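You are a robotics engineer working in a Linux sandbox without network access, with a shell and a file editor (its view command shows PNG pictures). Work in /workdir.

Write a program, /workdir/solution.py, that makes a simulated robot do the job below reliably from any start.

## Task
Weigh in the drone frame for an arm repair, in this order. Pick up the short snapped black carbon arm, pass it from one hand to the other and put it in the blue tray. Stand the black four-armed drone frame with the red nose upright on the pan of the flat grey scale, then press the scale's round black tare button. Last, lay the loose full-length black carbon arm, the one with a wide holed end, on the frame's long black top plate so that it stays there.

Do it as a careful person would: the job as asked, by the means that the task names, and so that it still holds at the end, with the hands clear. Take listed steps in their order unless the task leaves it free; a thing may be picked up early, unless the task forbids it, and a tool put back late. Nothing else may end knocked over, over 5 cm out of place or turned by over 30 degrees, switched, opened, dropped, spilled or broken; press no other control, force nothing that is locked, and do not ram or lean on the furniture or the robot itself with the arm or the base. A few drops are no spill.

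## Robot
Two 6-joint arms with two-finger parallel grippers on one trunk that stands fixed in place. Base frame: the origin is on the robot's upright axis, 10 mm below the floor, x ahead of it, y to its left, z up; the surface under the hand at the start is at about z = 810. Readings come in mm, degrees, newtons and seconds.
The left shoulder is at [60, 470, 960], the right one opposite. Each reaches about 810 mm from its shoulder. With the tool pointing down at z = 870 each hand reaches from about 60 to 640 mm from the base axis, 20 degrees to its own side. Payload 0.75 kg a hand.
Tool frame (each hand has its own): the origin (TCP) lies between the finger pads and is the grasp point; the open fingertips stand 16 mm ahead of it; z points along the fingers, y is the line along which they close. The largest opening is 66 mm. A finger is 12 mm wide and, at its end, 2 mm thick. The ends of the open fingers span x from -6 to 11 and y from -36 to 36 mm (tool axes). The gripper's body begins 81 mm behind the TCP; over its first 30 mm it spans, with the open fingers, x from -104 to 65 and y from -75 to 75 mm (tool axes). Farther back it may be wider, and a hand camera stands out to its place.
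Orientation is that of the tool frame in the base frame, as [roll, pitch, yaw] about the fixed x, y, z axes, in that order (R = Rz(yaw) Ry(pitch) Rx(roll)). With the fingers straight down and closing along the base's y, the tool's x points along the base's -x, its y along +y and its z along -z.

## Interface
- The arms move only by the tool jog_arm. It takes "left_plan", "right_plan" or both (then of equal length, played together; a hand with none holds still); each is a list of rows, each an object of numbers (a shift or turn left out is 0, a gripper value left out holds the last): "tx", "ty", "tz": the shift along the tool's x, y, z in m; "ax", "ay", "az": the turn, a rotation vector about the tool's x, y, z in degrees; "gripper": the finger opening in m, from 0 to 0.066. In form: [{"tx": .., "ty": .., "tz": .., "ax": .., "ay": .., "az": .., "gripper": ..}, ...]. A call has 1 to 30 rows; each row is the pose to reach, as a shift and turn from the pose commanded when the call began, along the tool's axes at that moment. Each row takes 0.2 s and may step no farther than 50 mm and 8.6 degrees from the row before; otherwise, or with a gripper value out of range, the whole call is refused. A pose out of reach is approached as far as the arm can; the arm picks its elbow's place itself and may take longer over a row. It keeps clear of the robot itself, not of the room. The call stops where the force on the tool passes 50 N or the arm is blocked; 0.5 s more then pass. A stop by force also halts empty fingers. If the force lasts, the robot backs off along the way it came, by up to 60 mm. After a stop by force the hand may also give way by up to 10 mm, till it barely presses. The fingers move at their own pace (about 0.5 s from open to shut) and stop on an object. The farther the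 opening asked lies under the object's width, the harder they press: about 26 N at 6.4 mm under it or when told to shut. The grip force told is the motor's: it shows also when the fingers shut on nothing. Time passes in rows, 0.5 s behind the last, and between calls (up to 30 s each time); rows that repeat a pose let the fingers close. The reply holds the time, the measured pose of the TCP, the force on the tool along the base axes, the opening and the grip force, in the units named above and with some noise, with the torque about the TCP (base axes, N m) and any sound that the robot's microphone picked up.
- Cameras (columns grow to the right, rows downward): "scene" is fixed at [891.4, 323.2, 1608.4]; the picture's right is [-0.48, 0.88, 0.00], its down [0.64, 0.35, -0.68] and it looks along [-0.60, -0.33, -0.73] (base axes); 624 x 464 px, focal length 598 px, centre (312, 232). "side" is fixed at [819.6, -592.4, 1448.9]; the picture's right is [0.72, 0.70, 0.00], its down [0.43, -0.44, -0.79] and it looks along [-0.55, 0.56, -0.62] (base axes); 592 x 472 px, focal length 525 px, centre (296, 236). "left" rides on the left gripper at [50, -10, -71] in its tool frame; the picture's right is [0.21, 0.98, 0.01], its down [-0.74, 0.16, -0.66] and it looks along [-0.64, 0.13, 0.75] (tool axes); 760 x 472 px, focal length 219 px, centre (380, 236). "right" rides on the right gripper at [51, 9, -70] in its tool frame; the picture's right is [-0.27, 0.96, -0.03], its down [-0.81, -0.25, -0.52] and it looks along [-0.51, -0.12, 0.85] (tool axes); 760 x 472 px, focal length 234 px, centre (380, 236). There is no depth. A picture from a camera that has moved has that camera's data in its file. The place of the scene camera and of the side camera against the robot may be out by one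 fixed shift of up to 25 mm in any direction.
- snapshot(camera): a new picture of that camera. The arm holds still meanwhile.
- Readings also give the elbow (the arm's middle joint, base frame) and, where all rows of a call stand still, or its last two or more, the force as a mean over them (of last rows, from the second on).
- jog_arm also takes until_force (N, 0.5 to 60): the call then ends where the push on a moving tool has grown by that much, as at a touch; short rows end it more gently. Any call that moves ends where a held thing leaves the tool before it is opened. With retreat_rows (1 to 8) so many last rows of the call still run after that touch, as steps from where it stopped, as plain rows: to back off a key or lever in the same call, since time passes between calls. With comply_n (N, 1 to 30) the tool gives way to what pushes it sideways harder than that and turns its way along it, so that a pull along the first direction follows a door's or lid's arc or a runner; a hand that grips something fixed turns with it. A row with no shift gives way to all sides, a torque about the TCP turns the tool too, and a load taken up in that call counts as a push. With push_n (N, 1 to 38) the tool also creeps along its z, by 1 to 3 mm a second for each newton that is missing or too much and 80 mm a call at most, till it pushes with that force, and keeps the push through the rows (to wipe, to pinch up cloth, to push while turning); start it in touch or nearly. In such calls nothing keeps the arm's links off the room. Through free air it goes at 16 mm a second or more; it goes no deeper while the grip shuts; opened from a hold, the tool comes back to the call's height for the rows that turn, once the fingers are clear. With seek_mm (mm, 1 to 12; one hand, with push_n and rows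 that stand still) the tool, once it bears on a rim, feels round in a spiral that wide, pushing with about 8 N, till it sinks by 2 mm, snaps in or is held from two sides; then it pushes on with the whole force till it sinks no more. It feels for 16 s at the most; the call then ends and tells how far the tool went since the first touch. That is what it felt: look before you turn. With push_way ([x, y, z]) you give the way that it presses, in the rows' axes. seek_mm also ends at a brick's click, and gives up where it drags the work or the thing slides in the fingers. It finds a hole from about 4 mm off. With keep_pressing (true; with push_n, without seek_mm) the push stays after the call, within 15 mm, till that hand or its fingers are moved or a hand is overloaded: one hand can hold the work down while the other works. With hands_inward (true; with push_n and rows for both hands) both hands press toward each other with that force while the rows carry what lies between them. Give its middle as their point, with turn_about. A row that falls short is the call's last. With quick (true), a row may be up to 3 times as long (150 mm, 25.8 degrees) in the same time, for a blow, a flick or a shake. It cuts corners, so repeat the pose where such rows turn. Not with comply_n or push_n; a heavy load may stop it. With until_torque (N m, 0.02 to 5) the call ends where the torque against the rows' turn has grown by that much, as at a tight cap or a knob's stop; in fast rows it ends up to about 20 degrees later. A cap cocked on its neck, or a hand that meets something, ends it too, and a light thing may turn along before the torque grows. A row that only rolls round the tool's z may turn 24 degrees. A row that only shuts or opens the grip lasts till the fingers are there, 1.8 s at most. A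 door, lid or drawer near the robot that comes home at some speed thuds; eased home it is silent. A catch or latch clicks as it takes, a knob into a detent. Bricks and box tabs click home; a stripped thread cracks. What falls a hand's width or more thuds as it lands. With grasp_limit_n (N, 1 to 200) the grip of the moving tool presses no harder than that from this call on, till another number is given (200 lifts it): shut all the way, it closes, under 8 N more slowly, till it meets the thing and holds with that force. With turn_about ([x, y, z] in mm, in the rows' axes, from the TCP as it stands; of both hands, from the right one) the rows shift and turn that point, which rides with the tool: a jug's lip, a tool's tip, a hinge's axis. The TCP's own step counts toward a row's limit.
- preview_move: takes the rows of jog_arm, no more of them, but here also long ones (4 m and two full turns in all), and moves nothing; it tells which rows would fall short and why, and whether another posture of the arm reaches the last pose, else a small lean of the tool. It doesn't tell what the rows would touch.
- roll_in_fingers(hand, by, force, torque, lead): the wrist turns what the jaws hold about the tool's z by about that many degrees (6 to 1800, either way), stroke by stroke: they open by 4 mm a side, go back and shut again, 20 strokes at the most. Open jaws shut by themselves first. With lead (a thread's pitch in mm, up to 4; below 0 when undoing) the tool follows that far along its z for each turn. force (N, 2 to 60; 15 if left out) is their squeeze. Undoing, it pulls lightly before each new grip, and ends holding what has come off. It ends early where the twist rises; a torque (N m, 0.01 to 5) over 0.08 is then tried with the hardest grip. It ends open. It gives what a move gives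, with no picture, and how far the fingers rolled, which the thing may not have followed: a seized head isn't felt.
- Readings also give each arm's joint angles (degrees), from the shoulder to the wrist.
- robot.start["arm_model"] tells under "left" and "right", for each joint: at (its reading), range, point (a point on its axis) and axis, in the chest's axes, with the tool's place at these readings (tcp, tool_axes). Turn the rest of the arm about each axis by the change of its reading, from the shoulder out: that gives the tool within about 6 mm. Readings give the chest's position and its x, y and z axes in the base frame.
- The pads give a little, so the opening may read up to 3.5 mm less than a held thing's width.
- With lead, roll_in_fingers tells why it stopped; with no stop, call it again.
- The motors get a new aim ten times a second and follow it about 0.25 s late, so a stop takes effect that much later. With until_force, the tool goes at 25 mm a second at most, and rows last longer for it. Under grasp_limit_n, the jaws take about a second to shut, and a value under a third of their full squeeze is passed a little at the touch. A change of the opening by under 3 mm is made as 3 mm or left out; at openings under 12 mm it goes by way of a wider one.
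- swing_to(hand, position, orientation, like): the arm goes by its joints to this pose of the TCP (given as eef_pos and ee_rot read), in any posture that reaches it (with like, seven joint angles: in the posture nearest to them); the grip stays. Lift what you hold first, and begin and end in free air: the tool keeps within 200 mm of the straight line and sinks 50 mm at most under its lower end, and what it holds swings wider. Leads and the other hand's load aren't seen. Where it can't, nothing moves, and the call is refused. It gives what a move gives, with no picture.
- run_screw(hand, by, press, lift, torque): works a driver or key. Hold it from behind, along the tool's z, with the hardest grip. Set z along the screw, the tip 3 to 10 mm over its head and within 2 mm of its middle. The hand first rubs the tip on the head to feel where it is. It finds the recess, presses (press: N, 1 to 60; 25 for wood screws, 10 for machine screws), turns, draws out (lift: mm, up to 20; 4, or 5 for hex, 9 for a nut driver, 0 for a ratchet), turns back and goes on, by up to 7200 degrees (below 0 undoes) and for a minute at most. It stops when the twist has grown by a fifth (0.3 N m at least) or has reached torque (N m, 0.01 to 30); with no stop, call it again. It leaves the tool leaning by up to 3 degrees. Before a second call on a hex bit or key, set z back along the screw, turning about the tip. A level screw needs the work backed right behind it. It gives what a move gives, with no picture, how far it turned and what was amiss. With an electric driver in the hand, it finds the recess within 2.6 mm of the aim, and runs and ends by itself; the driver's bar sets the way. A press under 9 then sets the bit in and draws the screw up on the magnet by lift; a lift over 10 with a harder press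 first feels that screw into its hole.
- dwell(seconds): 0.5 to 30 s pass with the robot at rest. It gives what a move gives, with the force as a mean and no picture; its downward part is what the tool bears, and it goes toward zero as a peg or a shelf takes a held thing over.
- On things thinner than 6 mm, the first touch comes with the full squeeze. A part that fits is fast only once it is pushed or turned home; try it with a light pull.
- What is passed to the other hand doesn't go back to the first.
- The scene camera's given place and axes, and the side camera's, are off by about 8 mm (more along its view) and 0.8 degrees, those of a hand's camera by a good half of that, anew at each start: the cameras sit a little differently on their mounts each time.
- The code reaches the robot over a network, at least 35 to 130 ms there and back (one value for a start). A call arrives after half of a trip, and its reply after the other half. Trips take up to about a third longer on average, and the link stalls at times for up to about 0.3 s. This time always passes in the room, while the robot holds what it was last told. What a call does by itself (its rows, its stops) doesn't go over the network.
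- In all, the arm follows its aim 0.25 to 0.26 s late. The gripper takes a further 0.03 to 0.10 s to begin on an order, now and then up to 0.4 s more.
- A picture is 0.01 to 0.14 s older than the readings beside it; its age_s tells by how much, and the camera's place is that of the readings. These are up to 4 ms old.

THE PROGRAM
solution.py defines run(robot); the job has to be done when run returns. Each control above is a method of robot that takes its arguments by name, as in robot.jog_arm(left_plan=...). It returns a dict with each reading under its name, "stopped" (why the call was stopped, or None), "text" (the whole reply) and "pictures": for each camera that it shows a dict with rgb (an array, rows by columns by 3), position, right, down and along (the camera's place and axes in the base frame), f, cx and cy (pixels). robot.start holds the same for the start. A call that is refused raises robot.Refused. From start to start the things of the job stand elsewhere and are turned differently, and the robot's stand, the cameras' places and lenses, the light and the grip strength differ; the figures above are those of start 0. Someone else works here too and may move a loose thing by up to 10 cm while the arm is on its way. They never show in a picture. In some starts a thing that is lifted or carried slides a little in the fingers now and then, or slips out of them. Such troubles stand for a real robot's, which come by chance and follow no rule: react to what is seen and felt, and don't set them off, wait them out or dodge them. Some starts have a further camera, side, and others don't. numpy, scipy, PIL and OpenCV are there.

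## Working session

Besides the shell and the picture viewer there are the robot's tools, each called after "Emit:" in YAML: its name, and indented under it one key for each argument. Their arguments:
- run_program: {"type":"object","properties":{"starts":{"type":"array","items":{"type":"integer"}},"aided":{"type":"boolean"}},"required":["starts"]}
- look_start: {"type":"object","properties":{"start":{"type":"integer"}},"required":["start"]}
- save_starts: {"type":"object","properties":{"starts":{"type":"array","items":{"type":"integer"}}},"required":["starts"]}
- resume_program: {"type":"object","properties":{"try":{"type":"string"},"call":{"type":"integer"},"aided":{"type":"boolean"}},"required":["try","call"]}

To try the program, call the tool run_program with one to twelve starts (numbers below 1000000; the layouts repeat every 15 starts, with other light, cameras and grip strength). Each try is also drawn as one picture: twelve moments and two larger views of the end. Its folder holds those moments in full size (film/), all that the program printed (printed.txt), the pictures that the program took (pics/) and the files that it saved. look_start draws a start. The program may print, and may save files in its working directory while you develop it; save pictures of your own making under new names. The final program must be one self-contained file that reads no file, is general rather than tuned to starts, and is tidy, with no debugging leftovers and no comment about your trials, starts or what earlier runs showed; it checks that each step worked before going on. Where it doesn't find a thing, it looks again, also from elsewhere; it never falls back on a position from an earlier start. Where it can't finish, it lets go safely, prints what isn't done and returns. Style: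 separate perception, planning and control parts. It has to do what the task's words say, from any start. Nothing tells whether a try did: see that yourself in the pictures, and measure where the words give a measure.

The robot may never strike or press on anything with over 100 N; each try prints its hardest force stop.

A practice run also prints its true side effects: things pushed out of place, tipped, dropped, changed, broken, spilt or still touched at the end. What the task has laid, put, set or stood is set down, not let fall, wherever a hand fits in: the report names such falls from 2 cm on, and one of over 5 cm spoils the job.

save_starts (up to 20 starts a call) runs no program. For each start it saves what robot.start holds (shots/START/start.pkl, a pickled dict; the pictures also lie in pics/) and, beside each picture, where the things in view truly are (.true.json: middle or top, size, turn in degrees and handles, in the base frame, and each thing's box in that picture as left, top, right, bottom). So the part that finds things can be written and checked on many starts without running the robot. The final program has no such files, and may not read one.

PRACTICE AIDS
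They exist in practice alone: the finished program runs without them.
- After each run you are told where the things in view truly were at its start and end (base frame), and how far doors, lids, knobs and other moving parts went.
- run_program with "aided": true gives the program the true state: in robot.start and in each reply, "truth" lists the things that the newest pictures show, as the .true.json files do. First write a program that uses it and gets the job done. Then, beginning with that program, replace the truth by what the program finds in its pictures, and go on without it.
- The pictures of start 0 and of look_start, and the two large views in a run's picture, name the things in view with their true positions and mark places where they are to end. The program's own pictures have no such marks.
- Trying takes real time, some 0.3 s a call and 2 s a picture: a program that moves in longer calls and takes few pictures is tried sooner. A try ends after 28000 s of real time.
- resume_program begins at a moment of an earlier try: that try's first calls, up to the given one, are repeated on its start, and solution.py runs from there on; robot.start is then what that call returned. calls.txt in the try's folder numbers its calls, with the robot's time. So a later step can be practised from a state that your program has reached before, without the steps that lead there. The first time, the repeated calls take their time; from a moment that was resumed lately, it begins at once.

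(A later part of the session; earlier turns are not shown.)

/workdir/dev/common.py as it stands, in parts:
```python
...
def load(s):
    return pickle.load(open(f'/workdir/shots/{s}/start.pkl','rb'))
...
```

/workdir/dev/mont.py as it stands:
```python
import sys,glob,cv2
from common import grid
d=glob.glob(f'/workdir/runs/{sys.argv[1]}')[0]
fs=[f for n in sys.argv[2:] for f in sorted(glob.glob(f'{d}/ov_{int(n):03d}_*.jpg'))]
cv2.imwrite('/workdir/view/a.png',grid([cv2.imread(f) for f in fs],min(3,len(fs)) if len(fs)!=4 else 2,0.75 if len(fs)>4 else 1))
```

View /workdir/view/a.png

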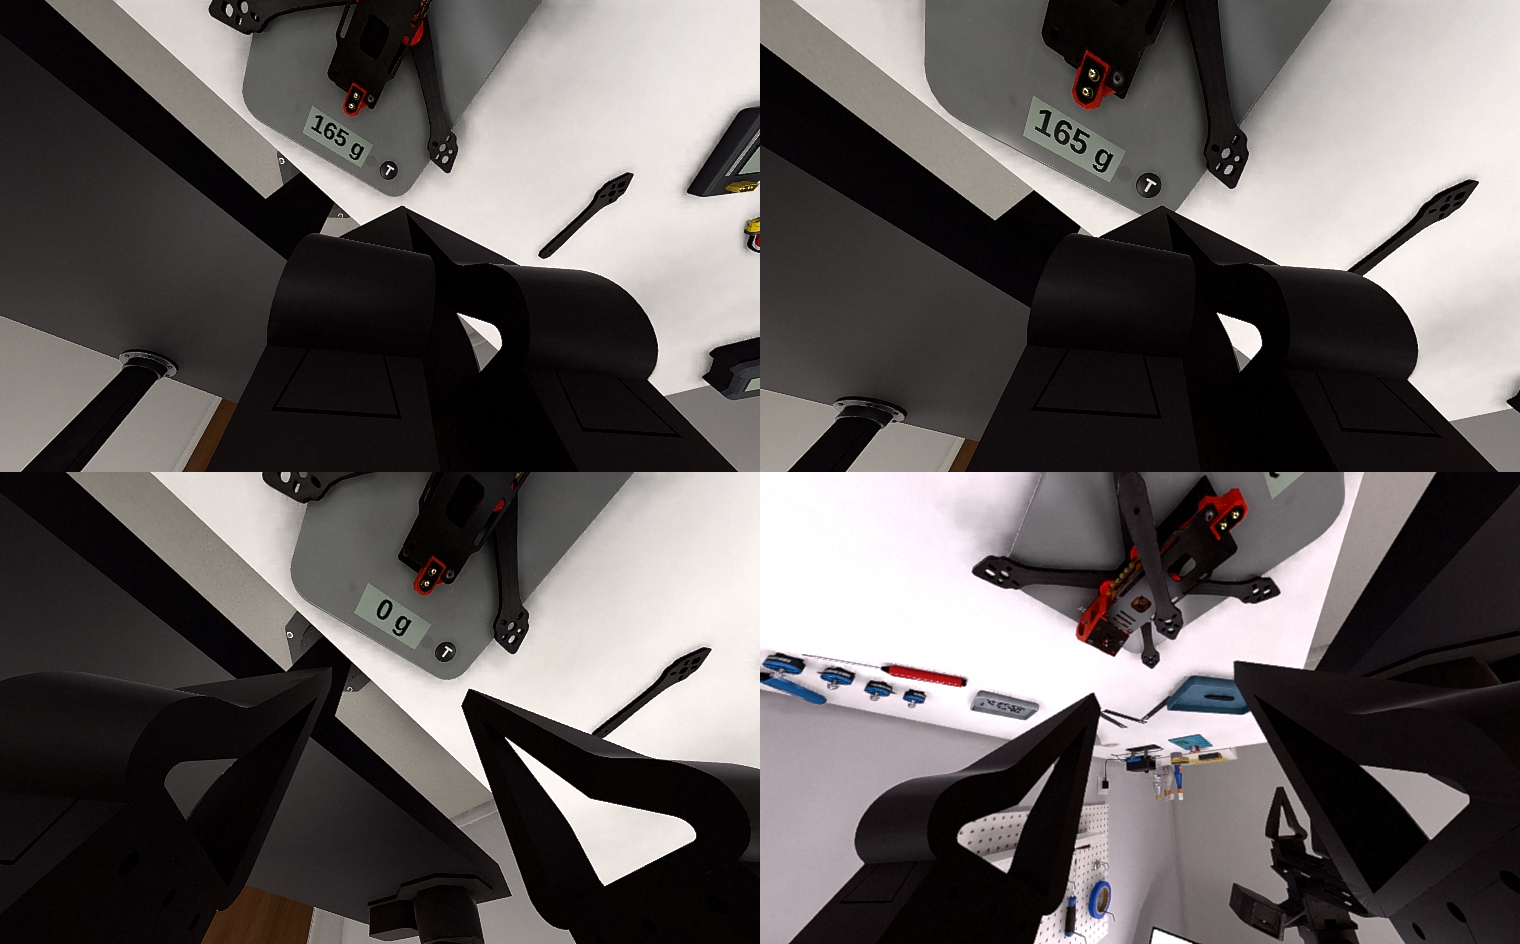

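```bash
cd /workdir/dev; ./lg 008_start2 28 125 190
```

```text
 #28 t54 l n4 [443.6 76.2 858.3] F [-12. 10. 2.] gap 10.6 34.0 miss [-0.4 1. -2.7] 0.1deg q [35. 34. 88. 46. 44. 94.] 
 #29 t56 l n3 [443.3 75.2 858.6] F [-14. 9. 1.] gap 10.6 34.0 miss [-0.7 -0. -2.4] 0.3deg q [35. 34. 88. 46. 44. 94.] 
 #30 t57 l n3 [444.5 74. 861.1] F [-8. 5. -3.] gap 10.6 34.0 miss [0.5 -1.3 0.1] 0.3deg q [35. 34. 87. 45. 45. 95.] 
 #31 t59 l n7 [444.9 73.3 861.1] F [-5. 3. -0.] gap 10.6 13.6 
 GRASP snapped arm 13.6
 #32 t61 r n5 [448.8 11.7 869.6] F [-15. -15. 1.] gap 28.6 13.6 
 #33 t64 r n8 [445.2 -20.4 931.4] F [16. 15. -2.] gap 28.6 13.6 miss [-0.8 0.3 0.3] 0.2deg q [43. 37. 63. 21. 61. 127.] 
SET_DOWN snapped arm
 #34 t68 r n21 [308.3 -348.6 1008.8] F [12. 7. 3.] gap 28.6 13.6 
 #35 t70 r n4 [298.2 -360.5 1011.2] F [11. 7. 2.] gap 28.6 13.6 miss [-0.4 1. 5.2] 0.4deg q [24. -17. 117. 0. 81. 3.] 
CARRY snapped arm
 #36 t74 l n16 [288.1 364.1 864.5] F [12. -1. -0.] gap 28.6 13.4 miss [1.3 1.2 1.6] 0.9deg q [-2. -11. 157. 70. 38. 55.] 
 #37 PIC scene: dr 0.98/1.0/1 tr 0.94/0.9/7 sc 0.92/1.0/7 sp 0.99/1.0/2 sn 0.99/0.4/1
 #38 PIC side: dr 0.98/1.0/0 tr 0.95/0.7/27 sc 0.95/1.0/4 sp 0.99/1.0/1 sn 0.98/0.6/1
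 #39 PIC left: tr 0.99/0.5/18
 snapped arm seen (308.8,329.3,52.6 y-62 t2,-2) [3. 0.9 -0.7 -2. 2.4 -1.4] true [302. 341. 850. 860.] -61.0 4
 tray seen (306.5,327.7,-0.2 y118 t-0,0) true [298. 339. 802. 824.] -62.0 0
 #40 t77 l n4 [287.7 360. 841.2] F [2. 2. 7.] gap 28.6 13.4 miss [1.4 -1.4 2.9] 1.0deg q [1. -6. 159. 83. 33. 41.] 
 #41 t78 l n3 [289.2 359.8 832.7] F [2. -2. 5.] gap 28.6 13.4 miss [1.2 -0.1 0.1] 0.2deg q [1. -3. 159. 87. 32. 36.] 
 #42 t80 l n5 {'until_force': 4.0} [290.5 358.7 822.9] F [4. 0. 0.] gap 28.6 13.4 STOP
 TOUCH miss -3.1
 #43 t80 l n1 [289.1 358.5 823. ] F [0. -1. -1.] gap 28.6 13.4 
 #44 t82 l n5 [289.3 358.6 823.5] F [-1. 3. -7.] gap 28.6 31.4 
 #45 t84 l n5 [286.1 361.7 850.2] F [0. 1. -10.] gap 28.6 31.6 miss [-2. 2.7 -2.2] 1.0deg q [1. -9. 158. 74. 33. 51.] 
 #46 t86 l n7 [264.9 390.1 896.1] F [2. -4. -11.] gap 28.6 65.6 miss [-1.8 -2.8 -0.5] 0.7deg q [-10. -25. 157. 51. 48. 68.] 
 #47 PIC left: tr* 0.97/0.7/94,32 sn 0.93/1.0/36
 snapped arm seen (301.9,327.9,3.2 y-64 t-1,-0) true [296. 333. 806. 811.] -63.0 0
 tray seen (295.0,327.3,0.6 y118 t-0,0) true [289. 334. 802. 824.] -62.0 0
STAND_FRAME_ON_SCALE
PICK drone frame
 plan drone frame left cost 13.4 (610.8,38.3,34.1 y-176 t-45,-7)
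APPROACH drone frame
 #48 t89 l n4 [264.8 390.2 914.3] F [2. -1. -10.] gap 28.6 65.6 miss [0.6 0.6 -0.2] 0.3deg q [-10. -29. 155. 47. 51. 75.] 
 #49 t94 l n21 [521.4 182.4 914.4] F [-11. 10. 0.] gap 28.6 65.6 
 #50 t95 l n6 [530.4 65.1 914.7] F [-11. 14. 1.] gap 28.6 65.6 miss [-1.5 2. 0.2] 1.0deg q [49. 37. 73. -43. 42. 74.] 
 #51 PIC left: dr 0.95/1.0/6
 drone frame seen (646.8,40.2,-0.2 y9 t0,-0) true [645. 50. 802. 837.] 9.0 0
 #52 t98 l n8 [578.2 56.7 866.5] F [-16. 15. 3.] gap 28.6 65.6 miss [-0.4 1.6 -1.5] 1.3deg q [46. 49. 61. -41. 40. 70.] 
 #53 PIC left: dr 0.77/0.7/7
 drone frame seen (647.6,40.3,-0.1 y9 t0,-0) true [645. 50. 802. 837.] 9.0 0
 #54 t101 l n6 [611.5 52.4 846.7] F [-20. 19. 2.] gap 28.6 65.6 miss [0.4 2.9 -1.5] 0.9deg q [44. 57. 48. -38. 42. 64.] 
 #55 t102 l n3 [610.7 49.6 849.4] F [-19. 20. 2.] gap 28.6 65.6 miss [-0.4 0.1 1.2] 0.6deg q [44. 58. 47. -38. 43. 65.] 
 #56 t103 l n3 [610.9 48.8 838.3] F [4. -5. 5.] gap 28.6 65.6 miss [-0.3 -0.8 3. ] 0.4deg q [44. 58. 48. -40. 41. 67.] 
 #57 t104 l n3 [609.9 48.7 832.7] F [-10. 10. 4.] gap 28.6 65.6 miss [-1.3 -0.9 -2.6] 0.2deg q [44. 59. 48. -39. 41. 67.] 
 #58 t108 l n12 [609.4 47. 832.2] F [8. -10. 5.] gap 28.6 40.8 
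 GRASP drone frame 40.8
 #59 t110 l n5 [605.2 50.6 836.7] F [15. -15. -10.] gap 28.6 40.7 miss [-4.1 3.6 -20.5] 1.8deg q [44. 58. 49. -37. 43. 64.] 
 #60 PIC left: dr 0.68/0.5/20
 drone frame seen (660.5,35.5,-3.4 y-2 t-3,-2) [-9.4 -0.1 15.5 -3.9 2.4 2.5] true [642. 54. 805. 843.] 8.0 2
SET_DOWN drone frame
CARRY drone frame
 #61 t112 l n5 [604.1 52. 867.8] F [1. 1. -10.] gap 28.6 40.7 miss [-1.3 1.1 -9.3] 1.1deg q [44. 56. 46. -34. 48. 60.] 
 #62 t115 l n13 [362.9 49.2 881.8] F [8. -16. -8.] gap 28.6 40.6 miss [-2.2 0.2 0.8] 0.7deg q [70. 32. 92. -57. 57. 113.] 
 #63 PIC scene: dr* 0.83/0.8/877,4 tr 0.96/0.7/11 sc 0.87/0.6/1 sp 0.99/1.0/0 sn 0.99/1.0/3
 #64 PIC side: dr 0.97/1.0/9 tr 0.90/1.0/19 sc 0.81/0.4/12 sp 0.99/1.0/0 sn 0.97/1.0/33
 #65 PIC left: dr 0.94/0.5/3 sc 0.99/0.3/2 sp 0.91/0.3/5
 drone frame seen (399.8,52.8,47.8 y18 t2,2) [-0.6 -0.3 -0.6 -13. -0.3 -2.7] true [397. 60. 847. 889.] 18.0 3
 scale seen (400.9,43.3,0.2 y8 t0,-0) true [398. 51. 802. 820.] 8.0 0
 #66 t119 l n5 [381.8 48.1 867.3] F [6. -15. -9.] gap 28.6 40.6 miss [0. -2.4 1.3] 0.3deg q [66. 30. 98. -62. 42. 110.] 
 #67 t120 l n4 [383.1 47.1 863.7] F [-1. -2. 4.] gap 28.6 40.6 miss [1.3 -1. 3.7] 0.6deg q [65. 30. 98. -63. 41. 111.] 
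 #68 t123 l n5 {'until_force': 4.0} [383.9 46.2 852.6] F [1. -3. -2.] gap 28.6 40.6 STOP
 TOUCH miss -0.4
 #69 t124 l n1 [382.6 47.6 853.6] F [6. -9. -10.] gap 28.6 40.6 
 #70 t126 l n5 [382.3 47.8 853.5] F [0. -1. 1.] gap 28.6 58.6 
 #71 t128 l n5 [380.5 51.8 889.8] F [-0. 1. -9.] gap 28.6 58.6 miss [-1.6 4. 6.5] 0.6deg q [65. 27. 98. -58. 43. 106.] 
 #72 t130 l n7 [340.4 60.7 936.9] F [7. -14. -6.] gap 28.6 66.0 miss [1.2 0.7 4. ] 0.5deg q [70. 18. 101. -54. 49. 104.] 
 #73 PIC left: dr 0.94/0.9/2 tr 0.98/0.2/8 sc 0.98/0.3/28 sp 0.98/0.8/11
 drone frame seen (419.4,42.2,18.0 y8 t0,-0) true [417. 50. 820. 855.] 8.0 0
 scale seen (400.9,43.6,0.2 y8 t0,-0) true [398. 51. 802. 820.] 8.0 0
PRESS_TARE_BUTTON
APPROACH scale
 #74 t136 l n21 [302.7 377.8 1014.9] F [10. -6. 2.] gap 28.6 66.0 
 #75 t136 l n1 [302.5 378. 1014.8] F [11. -6. 2.] gap 28.6 66.0 miss [3.6 1.8 4.9] 1.1deg q [22. -17. 117. -1. 82. -1.] 
 #76 t141 r n21 [354.6 -90. 962.2] F [-13. -17. -5.] gap 0.0 66.0 
 #77 t143 r n7 [327.1 -16.1 947.7] F [-14. -23. -6.] gap 0.0 66.0 miss [4.4 2.5 -2.3] 0.4deg q [59. 38. 55. 1. 88. -87.] 
 #78 PIC right: dr 0.92/0.8/19 sc 0.78/0.5/11
 scale seen (400.9,43.6,0.3 y8 t0,-0) true [398. 51. 802. 820.] 8.0 0
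 #79 t146 r n6 [322.9 -19. 886.4] F [4. 5. 6.] gap 0.0 66.0 miss [-0.1 4. 2.3] 0.3deg q [59. 39. 64. 1. 79. -86.] 
 #80 PIC right: sc 0.97/0.3/2
 scale seen (401.0,43.6,0.3 y8 t0,-0) true [398. 51. 802. 820.] 8.0 0
 #81 t148 r n5 [324.9 -23.1 850.9] F [-3. -4. 2.] gap 0.0 66.0 miss [2.1 -0.7 -0.2] 0.4deg q [59. 41. 67. 1. 73. -86.] 
 #82 t150 r n3 [322.4 -22.4 849.6] F [0. -2. 2.] gap 0.0 66.0 miss [-0.4 0. -1.5] 0.3deg q [59. 41. 68. 1. 73. -86.] 
 #83 t151 r n3 [321.7 -22.6 844.1] F [2. 0. 4.] gap 0.0 66.0 miss [-0.7 -0.2 0.9] 0.3deg q [59. 42. 68. 1. 73. -86.] 
 #84 t152 r n5 {'until_force': 8.0} [322. -22.4 838.1] F [-0. -1. 4.] gap 0.0 66.0 STOP
 #85 t154 r n5 {'until_force': 8.0} [322. -22.4 838.1] F [-1. -1. 2.] gap 0.0 66.0 STOP
 TOUCH miss 1.9
 #86 t156 r n8 [323.9 -20.2 906.2] F [-2. -2. -9.] gap 0.0 66.0 miss [1.7 1.6 -1.7] 0.6deg q [59. 39. 60. 1. 83. -86.] 
 #87 t158 r n8 [304.6 47.5 930. ] F [-13. -27. -6.] gap 65.9 66.0 miss [3.8 4.1 10.3] 0.6deg q [64. 56. 24. 1. 101. -81.] 
 #88 PIC right: dr 0.98/0.5/8 sc 0.93/0.6/5
 scale seen (401.0,43.5,0.3 y8 t0,-0) true [398. 51. 802. 820.] 8.0 0
 LETTERING 28.0
LAY_SPARE_ARM_ON_FRAME
PICK spare arm
 plan spare arm right cost 3.0 (433.3,-95.1,18.3 y156 t-30,0)
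APPROACH spare arm
 #89 t160 r n21 [312.6 63.2 965.4] F [-4. -11. -1.] gap 33.8 66.0 right hand out of reach, approached as far as the arm can: row 2 (row 2: the arm is stretched; short by 8.0 mm and 1.0 degre
 #90 t162 r n15 [318.5 71.7 951.5] F [-4. -8. -3.] gap 33.8 66.0 right hand out of reach, approached as far as the arm can: row 3 (row 3: the arm is stretched; short by 8.0 mm and 7.0 degree
 #91 PIC right: dr 0.96/0.6/4 tr 0.88/0.5/29 sc 0.82/0.5/25
 spare arm NOT SEEN (446.8,-101.2,0.2 y156 t0,-0) true [445. -93. 802. 807.] 156.0 0
FIND spare arm
 #92 t166 r n21 [234.7 28.1 989.3] F [10. 24. 3.] gap 33.8 66.0 right hand out of reach, approached as far as the arm can: row 15 (row 15: joint 6 at its end (1 is at the shoulder); short by
 #93 t167 r n21 [233.3 -10.7 988.8] F [8. 20. 3.] gap 33.8 66.0 right hand out of reach, approached as far as the arm can: row 2 (row 2: joint 6 at its end (1 is at the shoulder); short by 1
 #94 t168 r n4 [233.4 12.8 1001.4] F [-10. -28. -11.] gap 33.8 66.0 miss [-68.8 380.9 -5.9] 142.1deg q [70. 39. 42. 0. 104. -169.] 
 #95 PIC scene: dr 0.96/1.0/8 tr 0.89/1.0/4 sc 0.93/0.8/3 sp 0.99/1.0/0 sn 0.99/1.0/5
 #96 PIC side: dr 0.96/1.0/23 tr 0.94/0.8/37 sc 0.96/0.8/2 sp 0.99/1.0/0 sn 0.97/1.0/6
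 plan spare arm right cost 3.0 (432.3,-94.9,18.3 y156 t-30,0)
APPROACH spare arm
 #97 t171 r n21 [231.2 13.4 1001.4] F [-9. -30. -10.] gap 33.8 66.0 right hand out of reach, approached as far as the arm can: row 2 (row 2: joint 6 at its end (1 is at the shoulder); short 
 #98 t172 r n21 [230.6 14.6 1001.3] F [-10. -29. -10.] gap 33.8 66.0 right hand out of reach, approached as far as the arm can: row 1 (row 1: joint 6 at its end (1 is at the shoulder); short
 #99 t177 r n21 [291.8 1.9 856.9] F [14. 35. -1.] gap 33.8 66.0 
 #100 t182 r n21 [348. -27.2 846.1] F [-9. 7. 12.] gap 33.8 66.0 
 #101 t185 r n12 [357.6 -33.5 843.9] F [-15. 1. 14.] gap 33.5 66.0 miss [-27.1 42.3 -71.4] 18.9deg q [67. 47. 64. -31. 78. 85.] 
 #102 PIC right: sc 0.91/0.4/10 sp 0.98/0.5/5
 spare arm seen (446.4,-101.1,0.2 y156 t0,-0) true [445. -93. 802. 807.] 156.0 0
 #103 t187 r n9 [361.2 -31.3 844.6] F [5. 17. 5.] gap 32.8 66.0 stopped in row 3 (right hand): the force on the tool passed its limit at 59 N (the readings are from after the
TROUBLE the right arm was stopped: stopped in row 3 (right hand): the force on the tool passed its limit at 59 N (the readings are from after the stop); the commanded pose is now the measure
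 #104 t188 r n9 [358.4 -25.6 843.8] F [4. 17. 3.] gap 25.2 66.0 stopped in row 4 (right hand): the force on the tool passed its limit at 50 N (the readings are from after the
TROUBLE the right arm was stopped: stopped in row 4 (right hand): the force on the tool passed its limit at 50 N (the readings are from after the stop); the commanded pose is now the measure
 #105 t189 r n8 [359.7 -20.7 843.8] F [4. 18. 3.] gap 20.4 66.0 stopped in row 4 (right hand): the force on the tool passed its limit at 50 N (the readings are from after the
TROUBLE the right arm was stopped: stopped in row 4 (right hand): the force on the tool passed its limit at 50 N (the readings are from after the stop); the commanded pose is now the measure
 #106 t192 r n8 [272.9 9.6 830.8] F [-4. -24. 2.] gap 20.6 66.0 miss [-55.7 13.2 -60.8] 19.1deg q [79. 52. 60. -36. 84. 63.] 
LAY_SPARE_ARM_ON_FRAME
PICK spare arm
 plan spare arm right cost 3.0 (432.8,-95.1,18.4 y156 t-30,0)
APPROACH spare arm
 #107 t193 r n9 [272.8 8.9 825.6] F [1. 24. 23.] gap 19.3 66.0 right hand out of reach, approached as far as the arm can: row 3 (row 3: the arm would meet the robot's body; short by 3.0 mm a
 #108 t194 r n15 [275.1 5.2 828.8] F [-0. 11. 29.] gap 31.2 66.0 right hand out of reach, approached as far as the arm can: row 1 (row 1: the arm would meet the robot's body; short by 41.0 m
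 #109 PIC right: sp 0.68/0.6/5
 spare arm seen (446.4,-101.1,0.2 y156 t0,-0) true [445. -93. 802. 807.] 156.0 0
 #110 t195 r n21 [275.1 5.2 828.8] F [-0. 10. 29.] gap 31.2 66.0 right hand out of reach, approached as far as the arm can: row 1 (row 1: the arm would meet the robot's body; short by 20.0 m
 #111 PIC right: sp 0.69/0.6/4
 spare arm seen (446.3,-101.0,0.2 y156 t0,-0) true [445. -93. 802. 807.] 156.0 0
 #112 t196 r n21 [275.1 5.2 828.9] F [-2. 11. 28.] gap 31.2 66.0 right hand out of reach, approached as far as the arm can: row 1 (row 1: the arm would meet the robot's body; short by 21.0 m
 #113 t197 r n21 [275.1 5.2 828.9] F [-1. 12. 29.] gap 31.2 66.0 right hand out of reach, approached as far as the arm can: row 1 (row 1: the arm would meet the robot's body; short by 25.0 m
 #114 t198 r n21 [275.1 5.2 828.9] F [-1. 11. 28.] gap 31.2 66.0 right hand out of reach, approached as far as the arm can: row 1 (row 1: the arm would meet the robot's body; short by 23.0 m
 #115 t199 r n21 [275.1 5.2 828.9] F [-1. 11. 28.] gap 31.2 66.0 right hand out of reach, approached as far as the arm can: row 1 (row 1: the arm would meet the robot's body; short by 20.0 m
 #116 t200 r n1 [275.1 5.2 828.9] F [-1. 12. 28.] gap 31.2 66.0 miss [-162.8 103.7 -6.4] 62.7deg q [79. 51. 63. -38. 82. 56.] 
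 #117 t201 r n10 [275.7 3. 831.4] F [-3. -17. 0.] gap 34.3 66.0 stopped in row 3 (right hand): the force on the tool passed its limit at 50 N (the readings are from after the
TROUBLE the right arm was stopped: stopped in row 3 (right hand): the force on the tool passed its limit at 50 N (the readings are from after the stop); the commanded pose is now the measure
 #118 t203 r n14 [219.4 -31.4 845.8] F [9. 22. 3.] gap 32.9 66.0 right hand out of reach, approached as far as the arm can: row 4 (row 4: the arm would meet the robot's body; short by 28.0 m
LAY_SPARE_ARM_ON_FRAME
PICK spare arm
 plan spare arm right cost 3.0 (432.8,-95.0,18.4 y156 t-30,0)
APPROACH spare arm
 #119 t204 r n9 [217.5 -34.4 846.3] F [7. 22. 5.] gap 33.1 66.0 right hand out of reach, approached as far as the arm can: row 1 (row 1: the arm would meet the robot's body; short by 22.0 mm
 #120 t204 r n21 [217.4 -34.9 846.3] F [7. 22. 5.] gap 33.1 66.0 right hand out of reach, approached as far as the arm can: row 1 (row 1: the arm would meet the robot's body; short by 25.0 m
 #121 t205 r n1 [217.3 -34.9 846.3] F [7. 24. 6.] gap 33.1 66.0 miss [-172.5 43.1 -71.8] 92.4deg q [86. 39. 84. -42. 78. 39.] 
 #122 PIC right: dr 0.98/0.4/25 sp 0.94/1.0/16
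 spare arm seen (446.0,-100.7,0.3 y156 t0,-0) true [445. -93. 802. 807.] 156.0 0
 #123 t211 r n21 [230.6 -110.3 844.2] F [-1. -17. 9.] gap 33.8 66.0 
 #124 t212 r n10 [231.7 -107.6 843.1] F [-1. -18. 10.] gap 33.7 66.0 right hand out of reach, approached as far as the arm can: row 1 (row 1: the arm would meet the robot's body; short by 18
 #125 PIC right: dr 0.99/0.4/16 sp 0.98/1.0/22
 spare arm seen (445.4,-100.7,0.3 y156 t0,-0) true [445. -93. 802. 807.] 156.0 0
```

```bash
cd /workdir/dev; cat > lagfit.py <<'E'
import pickle,glob,sys,numpy as np
np.set_printoptions(precision=2,suppress=True,linewidth=200)
rows=[]
for f in sorted(glob.glob('/workdir/runs/%s*/data.pkl'%(sys.argv[1] if len(sys.argv)>1 else ''))):
    d=pickle.load(open(f,'rb'))
    for r in d:
        if np.abs(r[5]-r[6]).max()>6 or np.abs(r[8]).max()>30: break
        rows.append((f.split('/')[-2],)+tuple(r))
print(len(rows))
for j in range(6):
    for up in (True,False):
        sel=[r for r in rows if r[2]<=1 and r[3]!='drone frame' and abs(r[6][j]-r[5][j])>1.0 and (r[6][j]>r[5][j])==up and r[4][j]==up]
        y=np.array([r[6][j]-r[7][j] for r in sel]); x=np.array([r[8][j] for r in sel])
        A=np.c_[np.ones(len(x)),x] if j in(1,2,3,4) else np.ones((len(x),1))
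        c=np.linalg.lstsq(A,y,rcond=None)[0]
        res=y-A@c
        per={}
        for r,e in zip(sel,res): per.setdefault(r[0][-7:]+r[1][0],[]).append(e)
        print(j,'+' if up else '-',len(y),c,'rms',res.std().round(2),'lever',x.min().round(2),x.max().round(2), np.array([np.mean(v) for v in per.values()]) if j in (1,2) else '')
for r in rows:
    if r[3]=='drone frame': print(r[0],r[2],(r[6]-r[5])[1:3],(r[6]-r[7])[1:5],r[8][1:5])
E
python3 lagfit.py; grep -il preview ../runs/*/solution.py; grep -h -i -m3 "would\|short" ../runs/00[234]*/printed.txt | cut -c1-400 | head; grep -m3 "out of reach" ../runs/008_start2/log.txt | cut -c1-700
```

```text
217
0 + 40 [-0.24] rms 0.2 lever -0.0 -0.0 
0 - 36 [0.26] rms 0.25 lever -0.0 -0.0 
1 + 59 [-0.9   3.33] rms 0.44 lever 0.23 0.69 [-0.25  0.18 -0.64  0.13 -0.27  0.14 -0.34  0.76]
1 - 39 [-0.13  5.95] rms 0.58 lever 0.19 0.56 [ 0.35 -0.11 -0.83 -0.15  0.91 -0.7 ]
2 + 31 [ 0.56 -3.32] rms 0.37 lever 0.17 0.4 [-0.22  0.15  0.01  0.31  0.24  0.5  -0.22  0.15]
2 - 49 [-0.1   0.22] rms 0.31 lever 0.17 0.4 [ 0.8  -0.09  0.12  0.15  0.47  0.11 -0.3  -0.24]
3 + 48 [-0.31  3.47] rms 0.36 lever -0.12 0.11 
3 - 48 [0.09 5.38] rms 0.46 lever -0.12 0.12 
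4 + 34 [-0.05  3.03] rms 0.29 lever -0.12 0.08 
4 - 58 [0.32 2.94] rms 0.27 lever -0.11 0.1 
5 + 44 [0.15] rms 0.51 lever -0.0 0.0 
5 - 38 [0.5] rms 0.67 lever -0.0 0.0 
008_start10 1 [-0.41 -0.17] [ 4.34  0.37 -0.26  0.01] [0.66 0.37 0.11 0.04]
008_start10 1 [-2.18 -1.69] [ 4.38  0.21 -0.19  0.17] [0.66 0.38 0.11 0.05]
008_start10 1 [-21.78  39.78] [ 3.33 -0.26 -0.2  -0.03] [ 0.49  0.27  0.12 -0.05]
008_start10 1 [4.49 4.33] [ 1.02 -0.42  0.61 -0.34] [ 0.47  0.23  0.13 -0.1 ]
008_start10 1 [0.58 0.18] [ 1.04 -0.22  0.44  0.18] [ 0.47  0.23  0.13 -0.1 ]
008_start2 1 [-0.96  0.26] [ 3.61  0.69 -0.09 -0.32] [0.68 0.4  0.08 0.07]
008_start2 1 [-2.13 -2.33] [ 4.22 -0.1  -0.09  0.48] [0.68 0.4  0.08 0.08]
008_start2 1 [-24.25  45.81] [ 2.83  0.43  0.37 -0.32] [ 0.5   0.29  0.12 -0.04]
008_start2 1 [-1.84  5.66] [ 3.08 -0.19  0.62  0.61] [ 0.52  0.32  0.09 -0.03]
008_start2 1 [0.41 0.16] [ 0.69 -0.13  0.79  0.2 ] [ 0.52  0.32  0.09 -0.03]
008_start3 2 [-1.56 -1.22] [ 4.67 -0.67  1.27  0.82] [0.67 0.38 0.08 0.07]
008_start3 2 [-0.86 -1.68] [ 4.99 -1.01  1.17  0.97] [0.67 0.38 0.08 0.07]
008_start3 2 [-33.23  61.02] [ 3.36 -1.02  1.86  1.01] [0.48 0.31 0.08 0.  ]
008_start3 2 [1.89 0.14] [ 0.95 -0.11  1.98  0.34] [ 0.48  0.3   0.08 -0.01]
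008_start3 2 [0.12 0.05] [ 0.69 -0.07  1.77  0.16] [ 0.49  0.3   0.08 -0.  ]
../runs/002_start0/solution.py
{'stopped': None, 'text': 'right hand would fall short: row 2 (row 2: the arm is stretched; short by 314.0 mm and 0.0 degrees; no clear posture reaches the last pose from here)', 'right hand would fall short': 'row 2 (row 2: the arm is stretched; short by 314.0 mm and 0.0 degrees; no clear posture reaches the last pose from here)', 'truth': [{'name': 'snapped carbon arm', 'centre': [350.0, -341.0,
    #89 t160 r n21  [312.6  63.2 965.4] F [ -4. -11.  -1.] gap 33.8 66.0  right hand out of reach, approached as far as the arm can: row 2 (row 2: the arm is stretched; short by 8.0 mm and 1.0 degrees)
    #90 t162 r n15  [318.5  71.7 951.5] F [-4. -8. -3.] gap 33.8 66.0  right hand out of reach, approached as far as the arm can: row 3 (row 3: the arm is stretched; short by 8.0 mm and 7.0 degrees)
    #92 t166 r n21  [234.7  28.1 989.3] F [10. 24.  3.] gap 33.8 66.0  right hand out of reach, approached as far as the arm can: row 15 (row 15: joint 6 at its end (1 is at the shoulder); short by 3.0 mm and 4.0 degrees)
```

```bash
cd /workdir/dev; python3 mont.py 008_start2 51 53 60 65; head -5 ../runs/008_start2/calls.txt
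```

```text
1 9.9 s swing_to
2 10.8 s swing_to
3 14.1 s jog_arm
4 19.0 s jog_arm
5 20.1 s jog_arm
```

View /workdir/view/a.png

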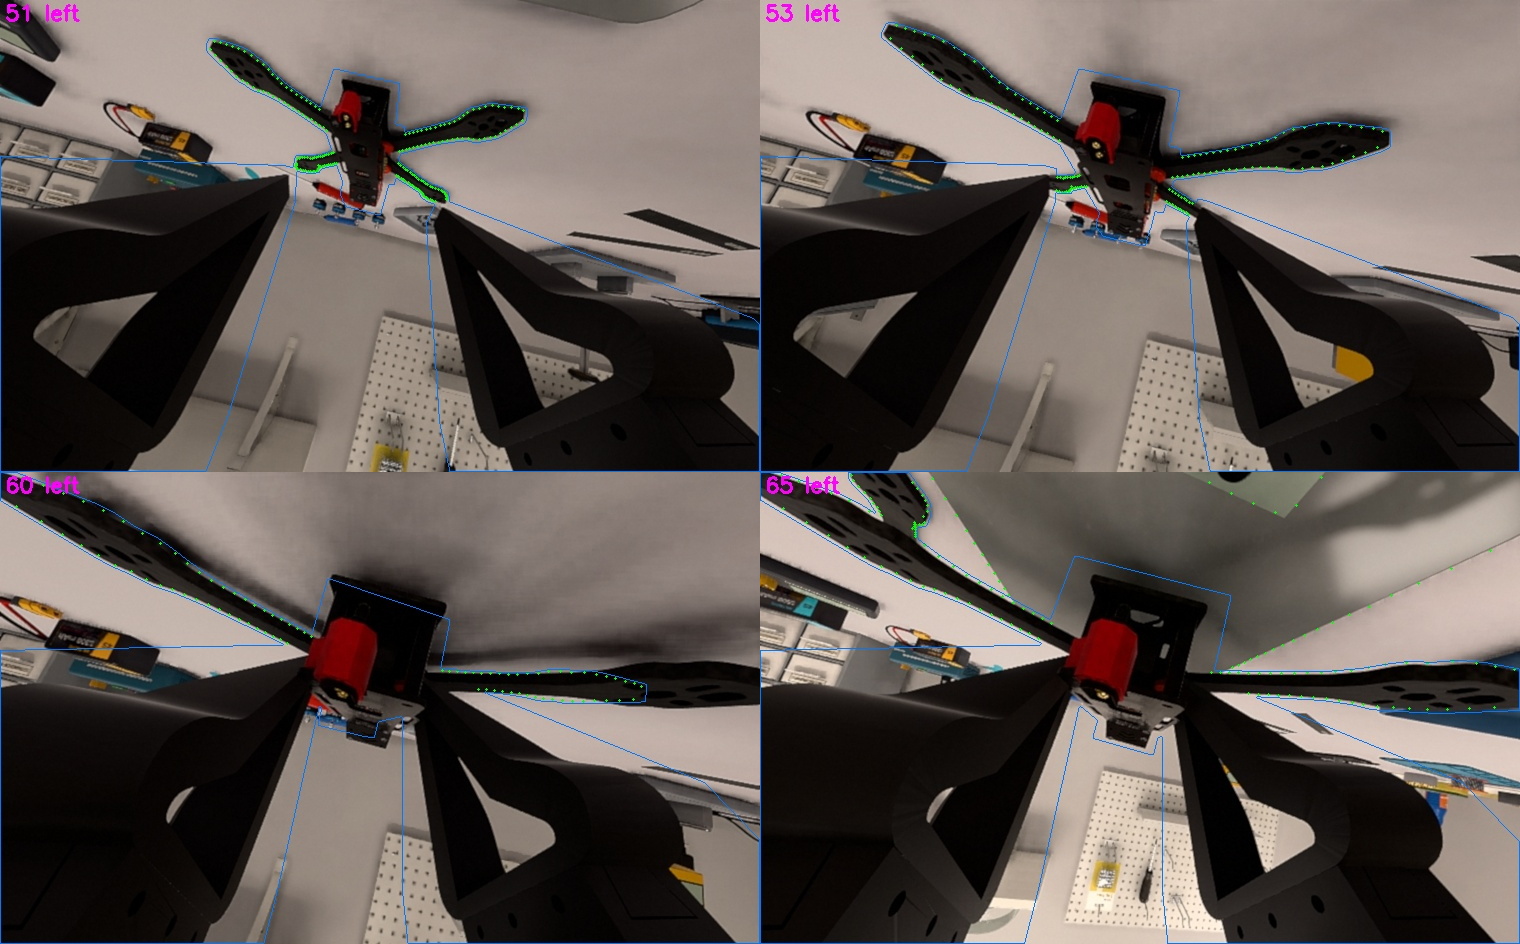

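```bash
cd /workdir/dev; cp -r parts parts_v1; cat ed.py; cat mock.py; cat t5.py
```

```text
def sub(p,*pairs):
    p='/workdir/dev/'+p; s=open(p).read()
    for a,b in zip(pairs[::2],pairs[1::2]):
        assert s.count(a)==1,(p,a,s.count(a)); s=s.replace(a,b)
    open(p,'w').write(s)
def cut(p,a,b,new):
    p='/workdir/dev/'+p; s=open(p).read(); i=s.index(a); j=s.index(b,i) if b else len(s)
    open(p,'w').write(s[:i]+new+s[j:])
"""Kinematic stand-in with perfect eyes: checks logic, reach and row limits."""
import sys,glob,os,time
exec(compile(''.join(open(f).read() for f in sorted(glob.glob('/workdir/dev/parts/*.py'))),'/workdir/solution.py','exec'))
from common import load,truth
from proto import truth_poses
np.set_printoptions(precision=0,suppress=True,linewidth=200)
NM=dict(snapped=SNAPPED,spare=SPARE,drone=FRAME,scale=SCALE,tray=TRAY)
class Rob:
    class Refused(Exception): pass
    def __init__(s,st): s.start=st; s.c={h:read_pose(st,h) for h in HANDS}; s.g={h:66. for h in HANDS}; s.n=0; s.floor=None; s.width={h:0 for h in HANDS}; s.warn=set()
    def rep(s,stop=None):
        r={'stopped':stop}; s.n+=1
        for h in HANDS: r[h+'_eef_pos']=s.c[h][:3,3]; r[h+'_ee_rot']=Rotation.from_matrix(s.c[h][:3,:3]).as_euler('xyz',degrees=True); r[h+'_finger_gap']=max(s.g[h],s.width[h])
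        return r
    def swing_to(s,**k): return s.rep()
    def jog_arm(s,until_force=None,**k):
        (key,rows),=k.items(); h=key[:-5]; c0=s.c[h]; assert len(rows)<=30; K=s.w.kinematics[h]
        for r in rows:
            T=c0@pose(rotation([r['ax'],r['ay'],r['az']]),np.array([r['tx'],r['ty'],r['tz']])*1000); d,a=separation(T,s.c[h]); assert d<50 and a<8.6
            q=K.backward(T)
            if np.abs(q-K.backward(s.c[h])).max()>30: s.warn.add('jump')
            if (q<K.limits[:,0]+.1).any() or (q>K.limits[:,1]-.1).any() or q[4]<5 or q[2]<14: s.warn.add(f'limit{np.argmax((q<K.limits[:,0]+.1)|(q>K.limits[:,1]-.1)|(q<[-999,-999,14,-999,5,-999]))}@'+'/'.join(f.name for f in __import__('traceback').extract_stack()[3:-3]))
            s.c[h]=T; s.g[h]=r.get('gripper',s.g[h]/1000)*1000
            if until_force and T[2,3]<s.floor: s.c[h]=raised(T,s.floor-T[2,3]); return s.rep('force')
        return s.rep()
LAGS*=0; LAGS_PER_LEVER*=0
_td,_gr,_re=Arm.touch_down,Arm.grasp,Arm.release
def td(s,h,*a): s.robot.floor=h; return _td(s,h,*a)
def gr(s,n,*a): s.robot.width[s.hand]=40 if n==FRAME and abs((inverse(s.world.frame(n))@s.tool)[1,3])<25 else 11; s.robot.log.append(s.hand[0]+':'+n[:2]); return _gr(s,n,*a)
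def re(s,*a): _re(s,*a); s.robot.width[s.hand]=0
Arm.touch_down,Arm.grasp,Arm.release=td,gr,re
def search(s,p,n):
    w=s.robot.w=s.world; w.estimate.state[w.estimate.columns['bench']]=s.robot.W[SCALE][2,3]-BENCH_GUESS; w.places[n]=w._flat_place(n,s.robot.W[n]); return True
def study(s,p,w): s.world.unconfirmed.clear(); return set(SHAPES)
Eyes.search,Eyes.study,Eyes.take,Eyes.display_digits=search,study,lambda s,c:None,lambda s,c:1
def overlaps(W,n):
    m={}
    for k in W:
        im=np.zeros((700,500),np.uint8)
        for sl in SHAPES[k].slabs: cv2.fillPoly(im,[((apply(W[k],at_height(sl.outline,0))[:,:2]+[0,700])/2).astype(np.int32)],1)
        m[k]=im
    return any((cv2.dilate(m[n],np.ones((7,7)))&m[k]).any() for k in W if k!=n) or W[n][0,3]<290
rng=np.random.default_rng(int(sys.argv[4]) if len(sys.argv)>4 else 0)
for s in range(int(sys.argv[1]),int(sys.argv[2])):
    r=Rob(load(s%15)); r.W=W={NM[k]:v for k,v in truth_poses(truth(s%15).values()).items()}; r.log=[]; note=''
    if len(sys.argv)>3:
        n=NM[sys.argv[3]]; T=W[n]
        while True:
            a=rng.uniform(0,6.3); d=rng.uniform(60,100); W[n]=flat_pose(T[0,3]+d*np.cos(a),T[1,3]+d*np.sin(a),T[2,3],yaw_of(T)+rng.uniform(-30,30))
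            if not overlaps(W,n): break
        note=f'{W[n][:2,3]} {yaw_of(W[n]):.0f}'
    out=[]; import builtins; pr=print; builtins.print=lambda *a:out.append(' '.join(a))
    try: run(r)
    finally: builtins.print=pr
    print(s,note,r.n,*r.log,*r.warn,*list(dict.fromkeys(out))[:1],flush=True)
import sys,time,os,glob
exec(''.join(open(f).read() for f in sorted(glob.glob('/workdir/dev/parts/[0-6]*.py'))))
from common import load,truth,grid,save
from proto import truth_poses
np.set_printoptions(precision=1,suppress=True,linewidth=200)
S=sorted(int(x) for x in os.listdir('../shots'))
NM=dict(snapped=SNAPPED,spare=SPARE,drone=FRAME,scale=SCALE,tray=TRAY)
class R: pass
sur=[]
_s=Estimator.surprise
def surprise(self,e):
    v=_s(self,e); sur.append(round(v)); return v
Estimator.surprise=surprise
for s in S[int(sys.argv[1]):int(sys.argv[2])]:
    r=R(); r.start=st=load(s); W={NM[k]:v for k,v in truth_poses(truth(s).values()).items()}; t=time.time(); sur.clear()
    w=World(st); e=Eyes(r,w); pics={c:w.note_picture(c,d) for c,d in st['pictures'].items()}
    line=f'{s} '
    for n in SHAPES:
        if not e.search([pics[c] for c in e.fixed],n): line+=' NO '+n
    for c in e.fixed+list(HANDS):
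        seen=e.study([pics[c]],SHAPES); line+=f' {c[:2]}:'+''.join(n[1] if n in seen else '-' for n in SHAPES)
    A=np.array([w.frame(n)[:2,3] for n in W if n in w.places]);B=np.array([W[n][:2,3] for n in W if n in w.places])
    A=(A-A.mean(0))@[1,1j];B=(B-B.mean(0))@[1,1j];z=(B*A.conj()).sum();res=abs(A*z/abs(z)-B)
    print(line,list(e.finger_sightings.values()),'res',res.max().round(1),[(n,round(wrapped(yaw_of(w.frame(n))-yaw_of(W[n])))) for n in W if n!=TRAY and abs(wrapped(yaw_of(w.frame(n))-yaw_of(W[n])))>5],'sur',max(sur),int(np.median(sur)),'sz',np.array([w.estimate[n][0] for n in SHAPES]),round(time.time()-t),'s',flush=True)
```

```bash
cd /workdir/dev; sed -i 's/r\[2\]<=1/r[2]<=int(sys.argv[2])/' lagfit.py; python3 lagfit.py 0 0 | head -12; python3 - <<'E'
import pickle,numpy as np
np.set_printoptions(precision=2,suppress=True,linewidth=200)
for run in ['008_start10','008_start3']:
    d=pickle.load(open(f'/workdir/runs/{run}/data.pkl','rb'))
    for h in ['left']:
        for r in d:
            if r[0]==h and abs(r[5][1]-r[4][1])>1: print(run[-2:],h[0],r[1],(r[2] or '--')[:2],'+' if r[5][1]>r[4][1] else '-','lev',r[7][1].round(2),'lag',(r[5]-r[6]))
E
```

```text
217
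0 + 35 [-0.27] rms 0.18 lever 0.0 0.0 
0 - 23 [0.21] rms 0.18 lever 0.0 0.0 
1 + 44 [-1.15  4.15] rms 0.34 lever 0.23 0.63 [-0.32 -0.02 -0.47  0.13 -0.41  0.37 -0.3   0.53]
1 - 25 [0.17 6.  ] rms 0.4 lever 0.22 0.54 [ 0.03 -0.08 -0.39 -0.58  0.59]
2 + 27 [ 0.9  -4.66] rms 0.38 lever 0.17 0.33 [-0.15  0.12  0.02  0.27  0.18  0.51 -0.24  0.31]
2 - 31 [-0.17  0.42] rms 0.31 lever 0.17 0.37 [ 0.83 -0.08  0.07  0.5   0.29 -0.23]
3 + 42 [-0.53  1.11] rms 0.37 lever -0.12 -0.0 
3 - 27 [0.04 3.58] rms 0.18 lever -0.12 0.09 
4 + 19 [-0.11 -2.04] rms 0.22 lever -0.12 0.01 
4 - 46 [0.38 5.46] rms 0.24 lever -0.11 0.04 
5 + 27 [0.18] rms 0.29 lever -0.0 -0.0 
10 l 0 -- - lev 0.27 lag [ 0.24  1.62 -0.25  0.01  0.41  0.33]
10 l 0 -- + lev 0.56 lag [-0.19  1.4  -0.08 -0.46  0.58  0.39]
10 l 0 -- + lev 0.59 lag [-0.21  1.28  0.16 -0.47  0.51  0.9 ]
10 l 0 -- + lev 0.6 lag [-0.23  1.46  0.05  0.    0.49  0.63]
10 l 0 sn - lev 0.26 lag [ 0.87  1.73 -0.31 -1.14 -0.78  1.85]
10 l 0 sn + lev 0.26 lag [ 0.88  0.11 -0.2  -0.85 -0.86  1.45]
10 l 0 sn + lev 0.26 lag [ 0.59  0.08 -0.21 -1.28 -0.53  1.69]
10 l 1 -- - lev 0.26 lag [ 0.77  1.04  0.15 -1.44 -1.06  1.63]
10 l 1 -- - lev 0.23 lag [ 1.16  1.02  0.12 -1.01 -0.52  1.01]
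10 l 1 -- - lev 0.23 lag [ 0.93  0.82  0.29 -0.91 -0.66  1.2 ]
10 l 1 -- + lev 0.6 lag [ 0.34  0.97  0.45  0.03  0.39 -0.23]
10 l 1 -- + lev 0.64 lag [ 0.61  1.16  0.03 -0.06  0.85 -0.3 ]
10 l 1 -- + lev 0.66 lag [ 0.63  1.22 -0.01 -0.14  0.71 -0.14]
10 l 1 dr - lev 0.66 lag [ 0.28  4.38  0.21 -0.19  0.17 -0.09]
10 l 1 dr - lev 0.49 lag [ 0.12  3.33 -0.26 -0.2  -0.03 -1.03]
10 l 1 dr + lev 0.47 lag [ 0.03  1.02 -0.42  0.61 -0.34 -0.46]
10 l 2 -- - lev 0.47 lag [ 0.13  2.55 -0.05  0.88  0.38 -0.89]
10 l 2 -- - lev 0.45 lag [ 0.01  2.67 -0.14  0.49  0.31 -0.91]
10 l 2 -- + lev 0.53 lag [ 0.34  1.03 -1.12 -0.04  1.61  0.49]
10 l 2 -- + lev 0.54 lag [-0.06  0.68 -1.21  0.06  1.41  0.44]
10 l 2 -- + lev 0.53 lag [ 0.07  0.52 -1.08  0.01  1.45  0.26]
10 l 3 -- - lev 0.53 lag [ 0.16  3.47 -2.35 -0.05  2.57  0.19]
10 l 3 -- - lev 0.48 lag [ 0.07  2.79 -2.48  0.09  2.71 -0.16]
10 l 3 -- - lev 0.26 lag [ 0.9   1.45 -2.27 -0.17  2.39  0.38]
t3 l 0 -- - lev 0.27 lag [ 0.15  1.71 -0.09  0.09  0.09  0.12]
t3 l 0 -- + lev 0.59 lag [-0.16  1.72 -0.2  -0.32  0.7   0.09]
t3 l 0 -- + lev 0.61 lag [-0.29  1.69 -0.01 -0.02  0.69  0.  ]
t3 l 0 -- + lev 0.63 lag [-0.04  1.63 -0.   -0.03  0.05  0.35]
t3 l 0 sn + lev 0.45 lag [ 0.29  1.98 -0.87  0.03  0.24  0.6 ]
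t3 l 0 sn - lev 0.45 lag [ 0.37  4.13 -0.8  -0.11  0.46  0.39]
t3 l 2 -- - lev 0.44 lag [ 0.06  3.95 -0.53 -0.05  0.82  0.18]
t3 l 2 -- - lev 0.44 lag [ 0.11  3.87 -0.44  0.05  0.76  0.42]
t3 l 2 -- - lev 0.61 lag [-0.16  1.66 -1.57  1.39  1.12 -1.  ]
t3 l 2 -- + lev 0.64 lag [ 0.24  1.65 -0.73  1.27  1.2  -0.43]
t3 l 2 -- + lev 0.66 lag [ 0.22  0.96  0.65  0.55  0.02 -0.27]
t3 l 2 -- + lev 0.67 lag [ 0.06  1.52 -0.66  1.43  1.06 -1.13]
t3 l 2 dr - lev 0.67 lag [-0.08  4.67 -0.67  1.27  0.82 -0.93]
t3 l 2 dr - lev 0.48 lag [-0.07  3.36 -1.02  1.86  1.01 -1.25]
t3 l 2 dr + lev 0.48 lag [-0.22  0.95 -0.11  1.98  0.34 -1.48]
t3 l 6 -- - lev 0.48 lag [-0.16  2.1   0.25  1.9   0.09 -1.02]
t3 l 6 -- - lev 0.46 lag [-0.26  1.98 -0.87  1.64  0.42 -0.71]
t3 l 6 -- + lev 0.51 lag [-0.1   0.33 -0.2   0.52  0.93  0.49]
t3 l 6 -- + lev 0.51 lag [-0.41 -0.08 -0.48  0.7   1.08  0.03]
t3 l 6 -- + lev 0.51 lag [-0.11  0.01 -0.26  0.79  0.6   0.08]
t3 l 7 -- - lev 0.51 lag [-0.21  1.76 -0.31  0.97  0.79 -0.21]
t3 l 7 -- - lev 0.47 lag [-0.18  1.5  -1.09  1.08  1.22 -0.12]
t3 l 7 -- - lev 0.27 lag [-0.67  0.36 -0.45  1.28  0.96 -0.89]
```

```bash
cd /workdir/dev; grep -h -o "stopped in row[^']*" ../runs/00[2346]*/printed.txt ../runs/00[2346]*/log.txt 2>/dev/null | sed 's/[0-9.]\+/N/g' | sort | uniq -c | sort -rn | head -5 | cut -c1-500; grep -h "TROUBLE the .* stopped" ../runs/008*/log.txt | sed 's/[0-9.]\+/N/g' | sort | uniq -c | cut -c1-400;  grep -h -A1 "^ *#7[6-9] " ../runs/008_start10/log.txt | cut -c1-200
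```

```text
      5 stopped in row N (right hand): the force on the tool changed by as much as was asked; the commanded pose now l
      2 stopped in row N (right hand): the force on the tool changed by as much as was asked; the commanded pose now lies on the row
      1 stopped in row N (right hand): the force on the tool changed by as much as was asked; the commanded pose now l heard: click
      1 stopped in row N (left hand): the force on the tool changed by as much as was asked; the commanded pose now li
      1 TROUBLE the right arm was stopped: stopped in row N (right hand): the arm was blocked (hand on something outside); the commanded pose is now the measured one
      8 TROUBLE the right arm was stopped: stopped in row N (right hand): the force on the tool passed its limit at N N (the readings are from after the stop); the commanded pose is now the measured one
    #76 t132 l n3  [335.8  12.5 855.1] F [ 2. -3.  7.] gap 28.6 0.0 
        miss [-0.4 -1.1  0.8] 0.4deg q [ 59.  42.  65.  -1.  72. -81.] 
    #77 t133 l n3  [335.6  12.7 846.7] F [ 2. -2.  6.] gap 28.6 0.0 
        miss [-0.2  0.2  0.4] 0.1deg q [ 59.  43.  66.  -1.  71. -81.] 
    #78 t135 l n5 {'until_force': 8.0} [334.9  13.6 840.7] F [-8. 13. -0.] gap 28.6 0.0 stopped in row 5 (left hand): the force on the tool changed by as much as was asked; the commanded pose now li h
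  TOUCH miss 1.3
    #79 t137 l n8  [334.   14.8 911.9] F [ 0.  1. -8.] gap 28.6 0.0 
        miss [-1.1  1.2  1.4] 1.2deg q [ 59.  40.  58.  -1.  83. -81.] 
```

```bash
cd /workdir/dev; grep  "heard" ../runs/*/log.txt | sed 's/stopped in.*now l/STOP/; s/  */ /g' | cut -c1-200; grep -h -o "the commanded pose now lies[^']*" ../runs/00[234]*/* -r --include=*.txt | sort | uniq -c | cut -c1-400
```

```text
../runs/006_start0/log.txt: #75 t132 r n5 {'until_force': 8.0} [ 333.5 -111.9 842.1] F [-4. -7. -1.] gap 0.0 31.7 STOP heard: click
../runs/008_start1/log.txt: #245 t451 r n5 [402.8 -59. 898. ] F [4. 1. 2.] gap 31.7 33.5 heard: thud
../runs/008_start10/log.txt: #78 t135 l n5 {'until_force': 8.0} [334.9 13.6 840.7] F [-8. 13. -0.] gap 28.6 0.0 STOPi heard: click
../runs/008_start2/log.txt: #84 t152 r n5 {'until_force': 8.0} [322. -22.4 838.1] F [-0. -1. 4.] gap 0.0 66.0 STOP heard: click
../runs/008_start3/log.txt: #84 t146 l n5 {'until_force': 8.0} [310.6 24.9 834.5] F [0. 0. 3.] gap 28.9 0.0 STOPi heard: click
      2 the commanded pose now lies on the row
```

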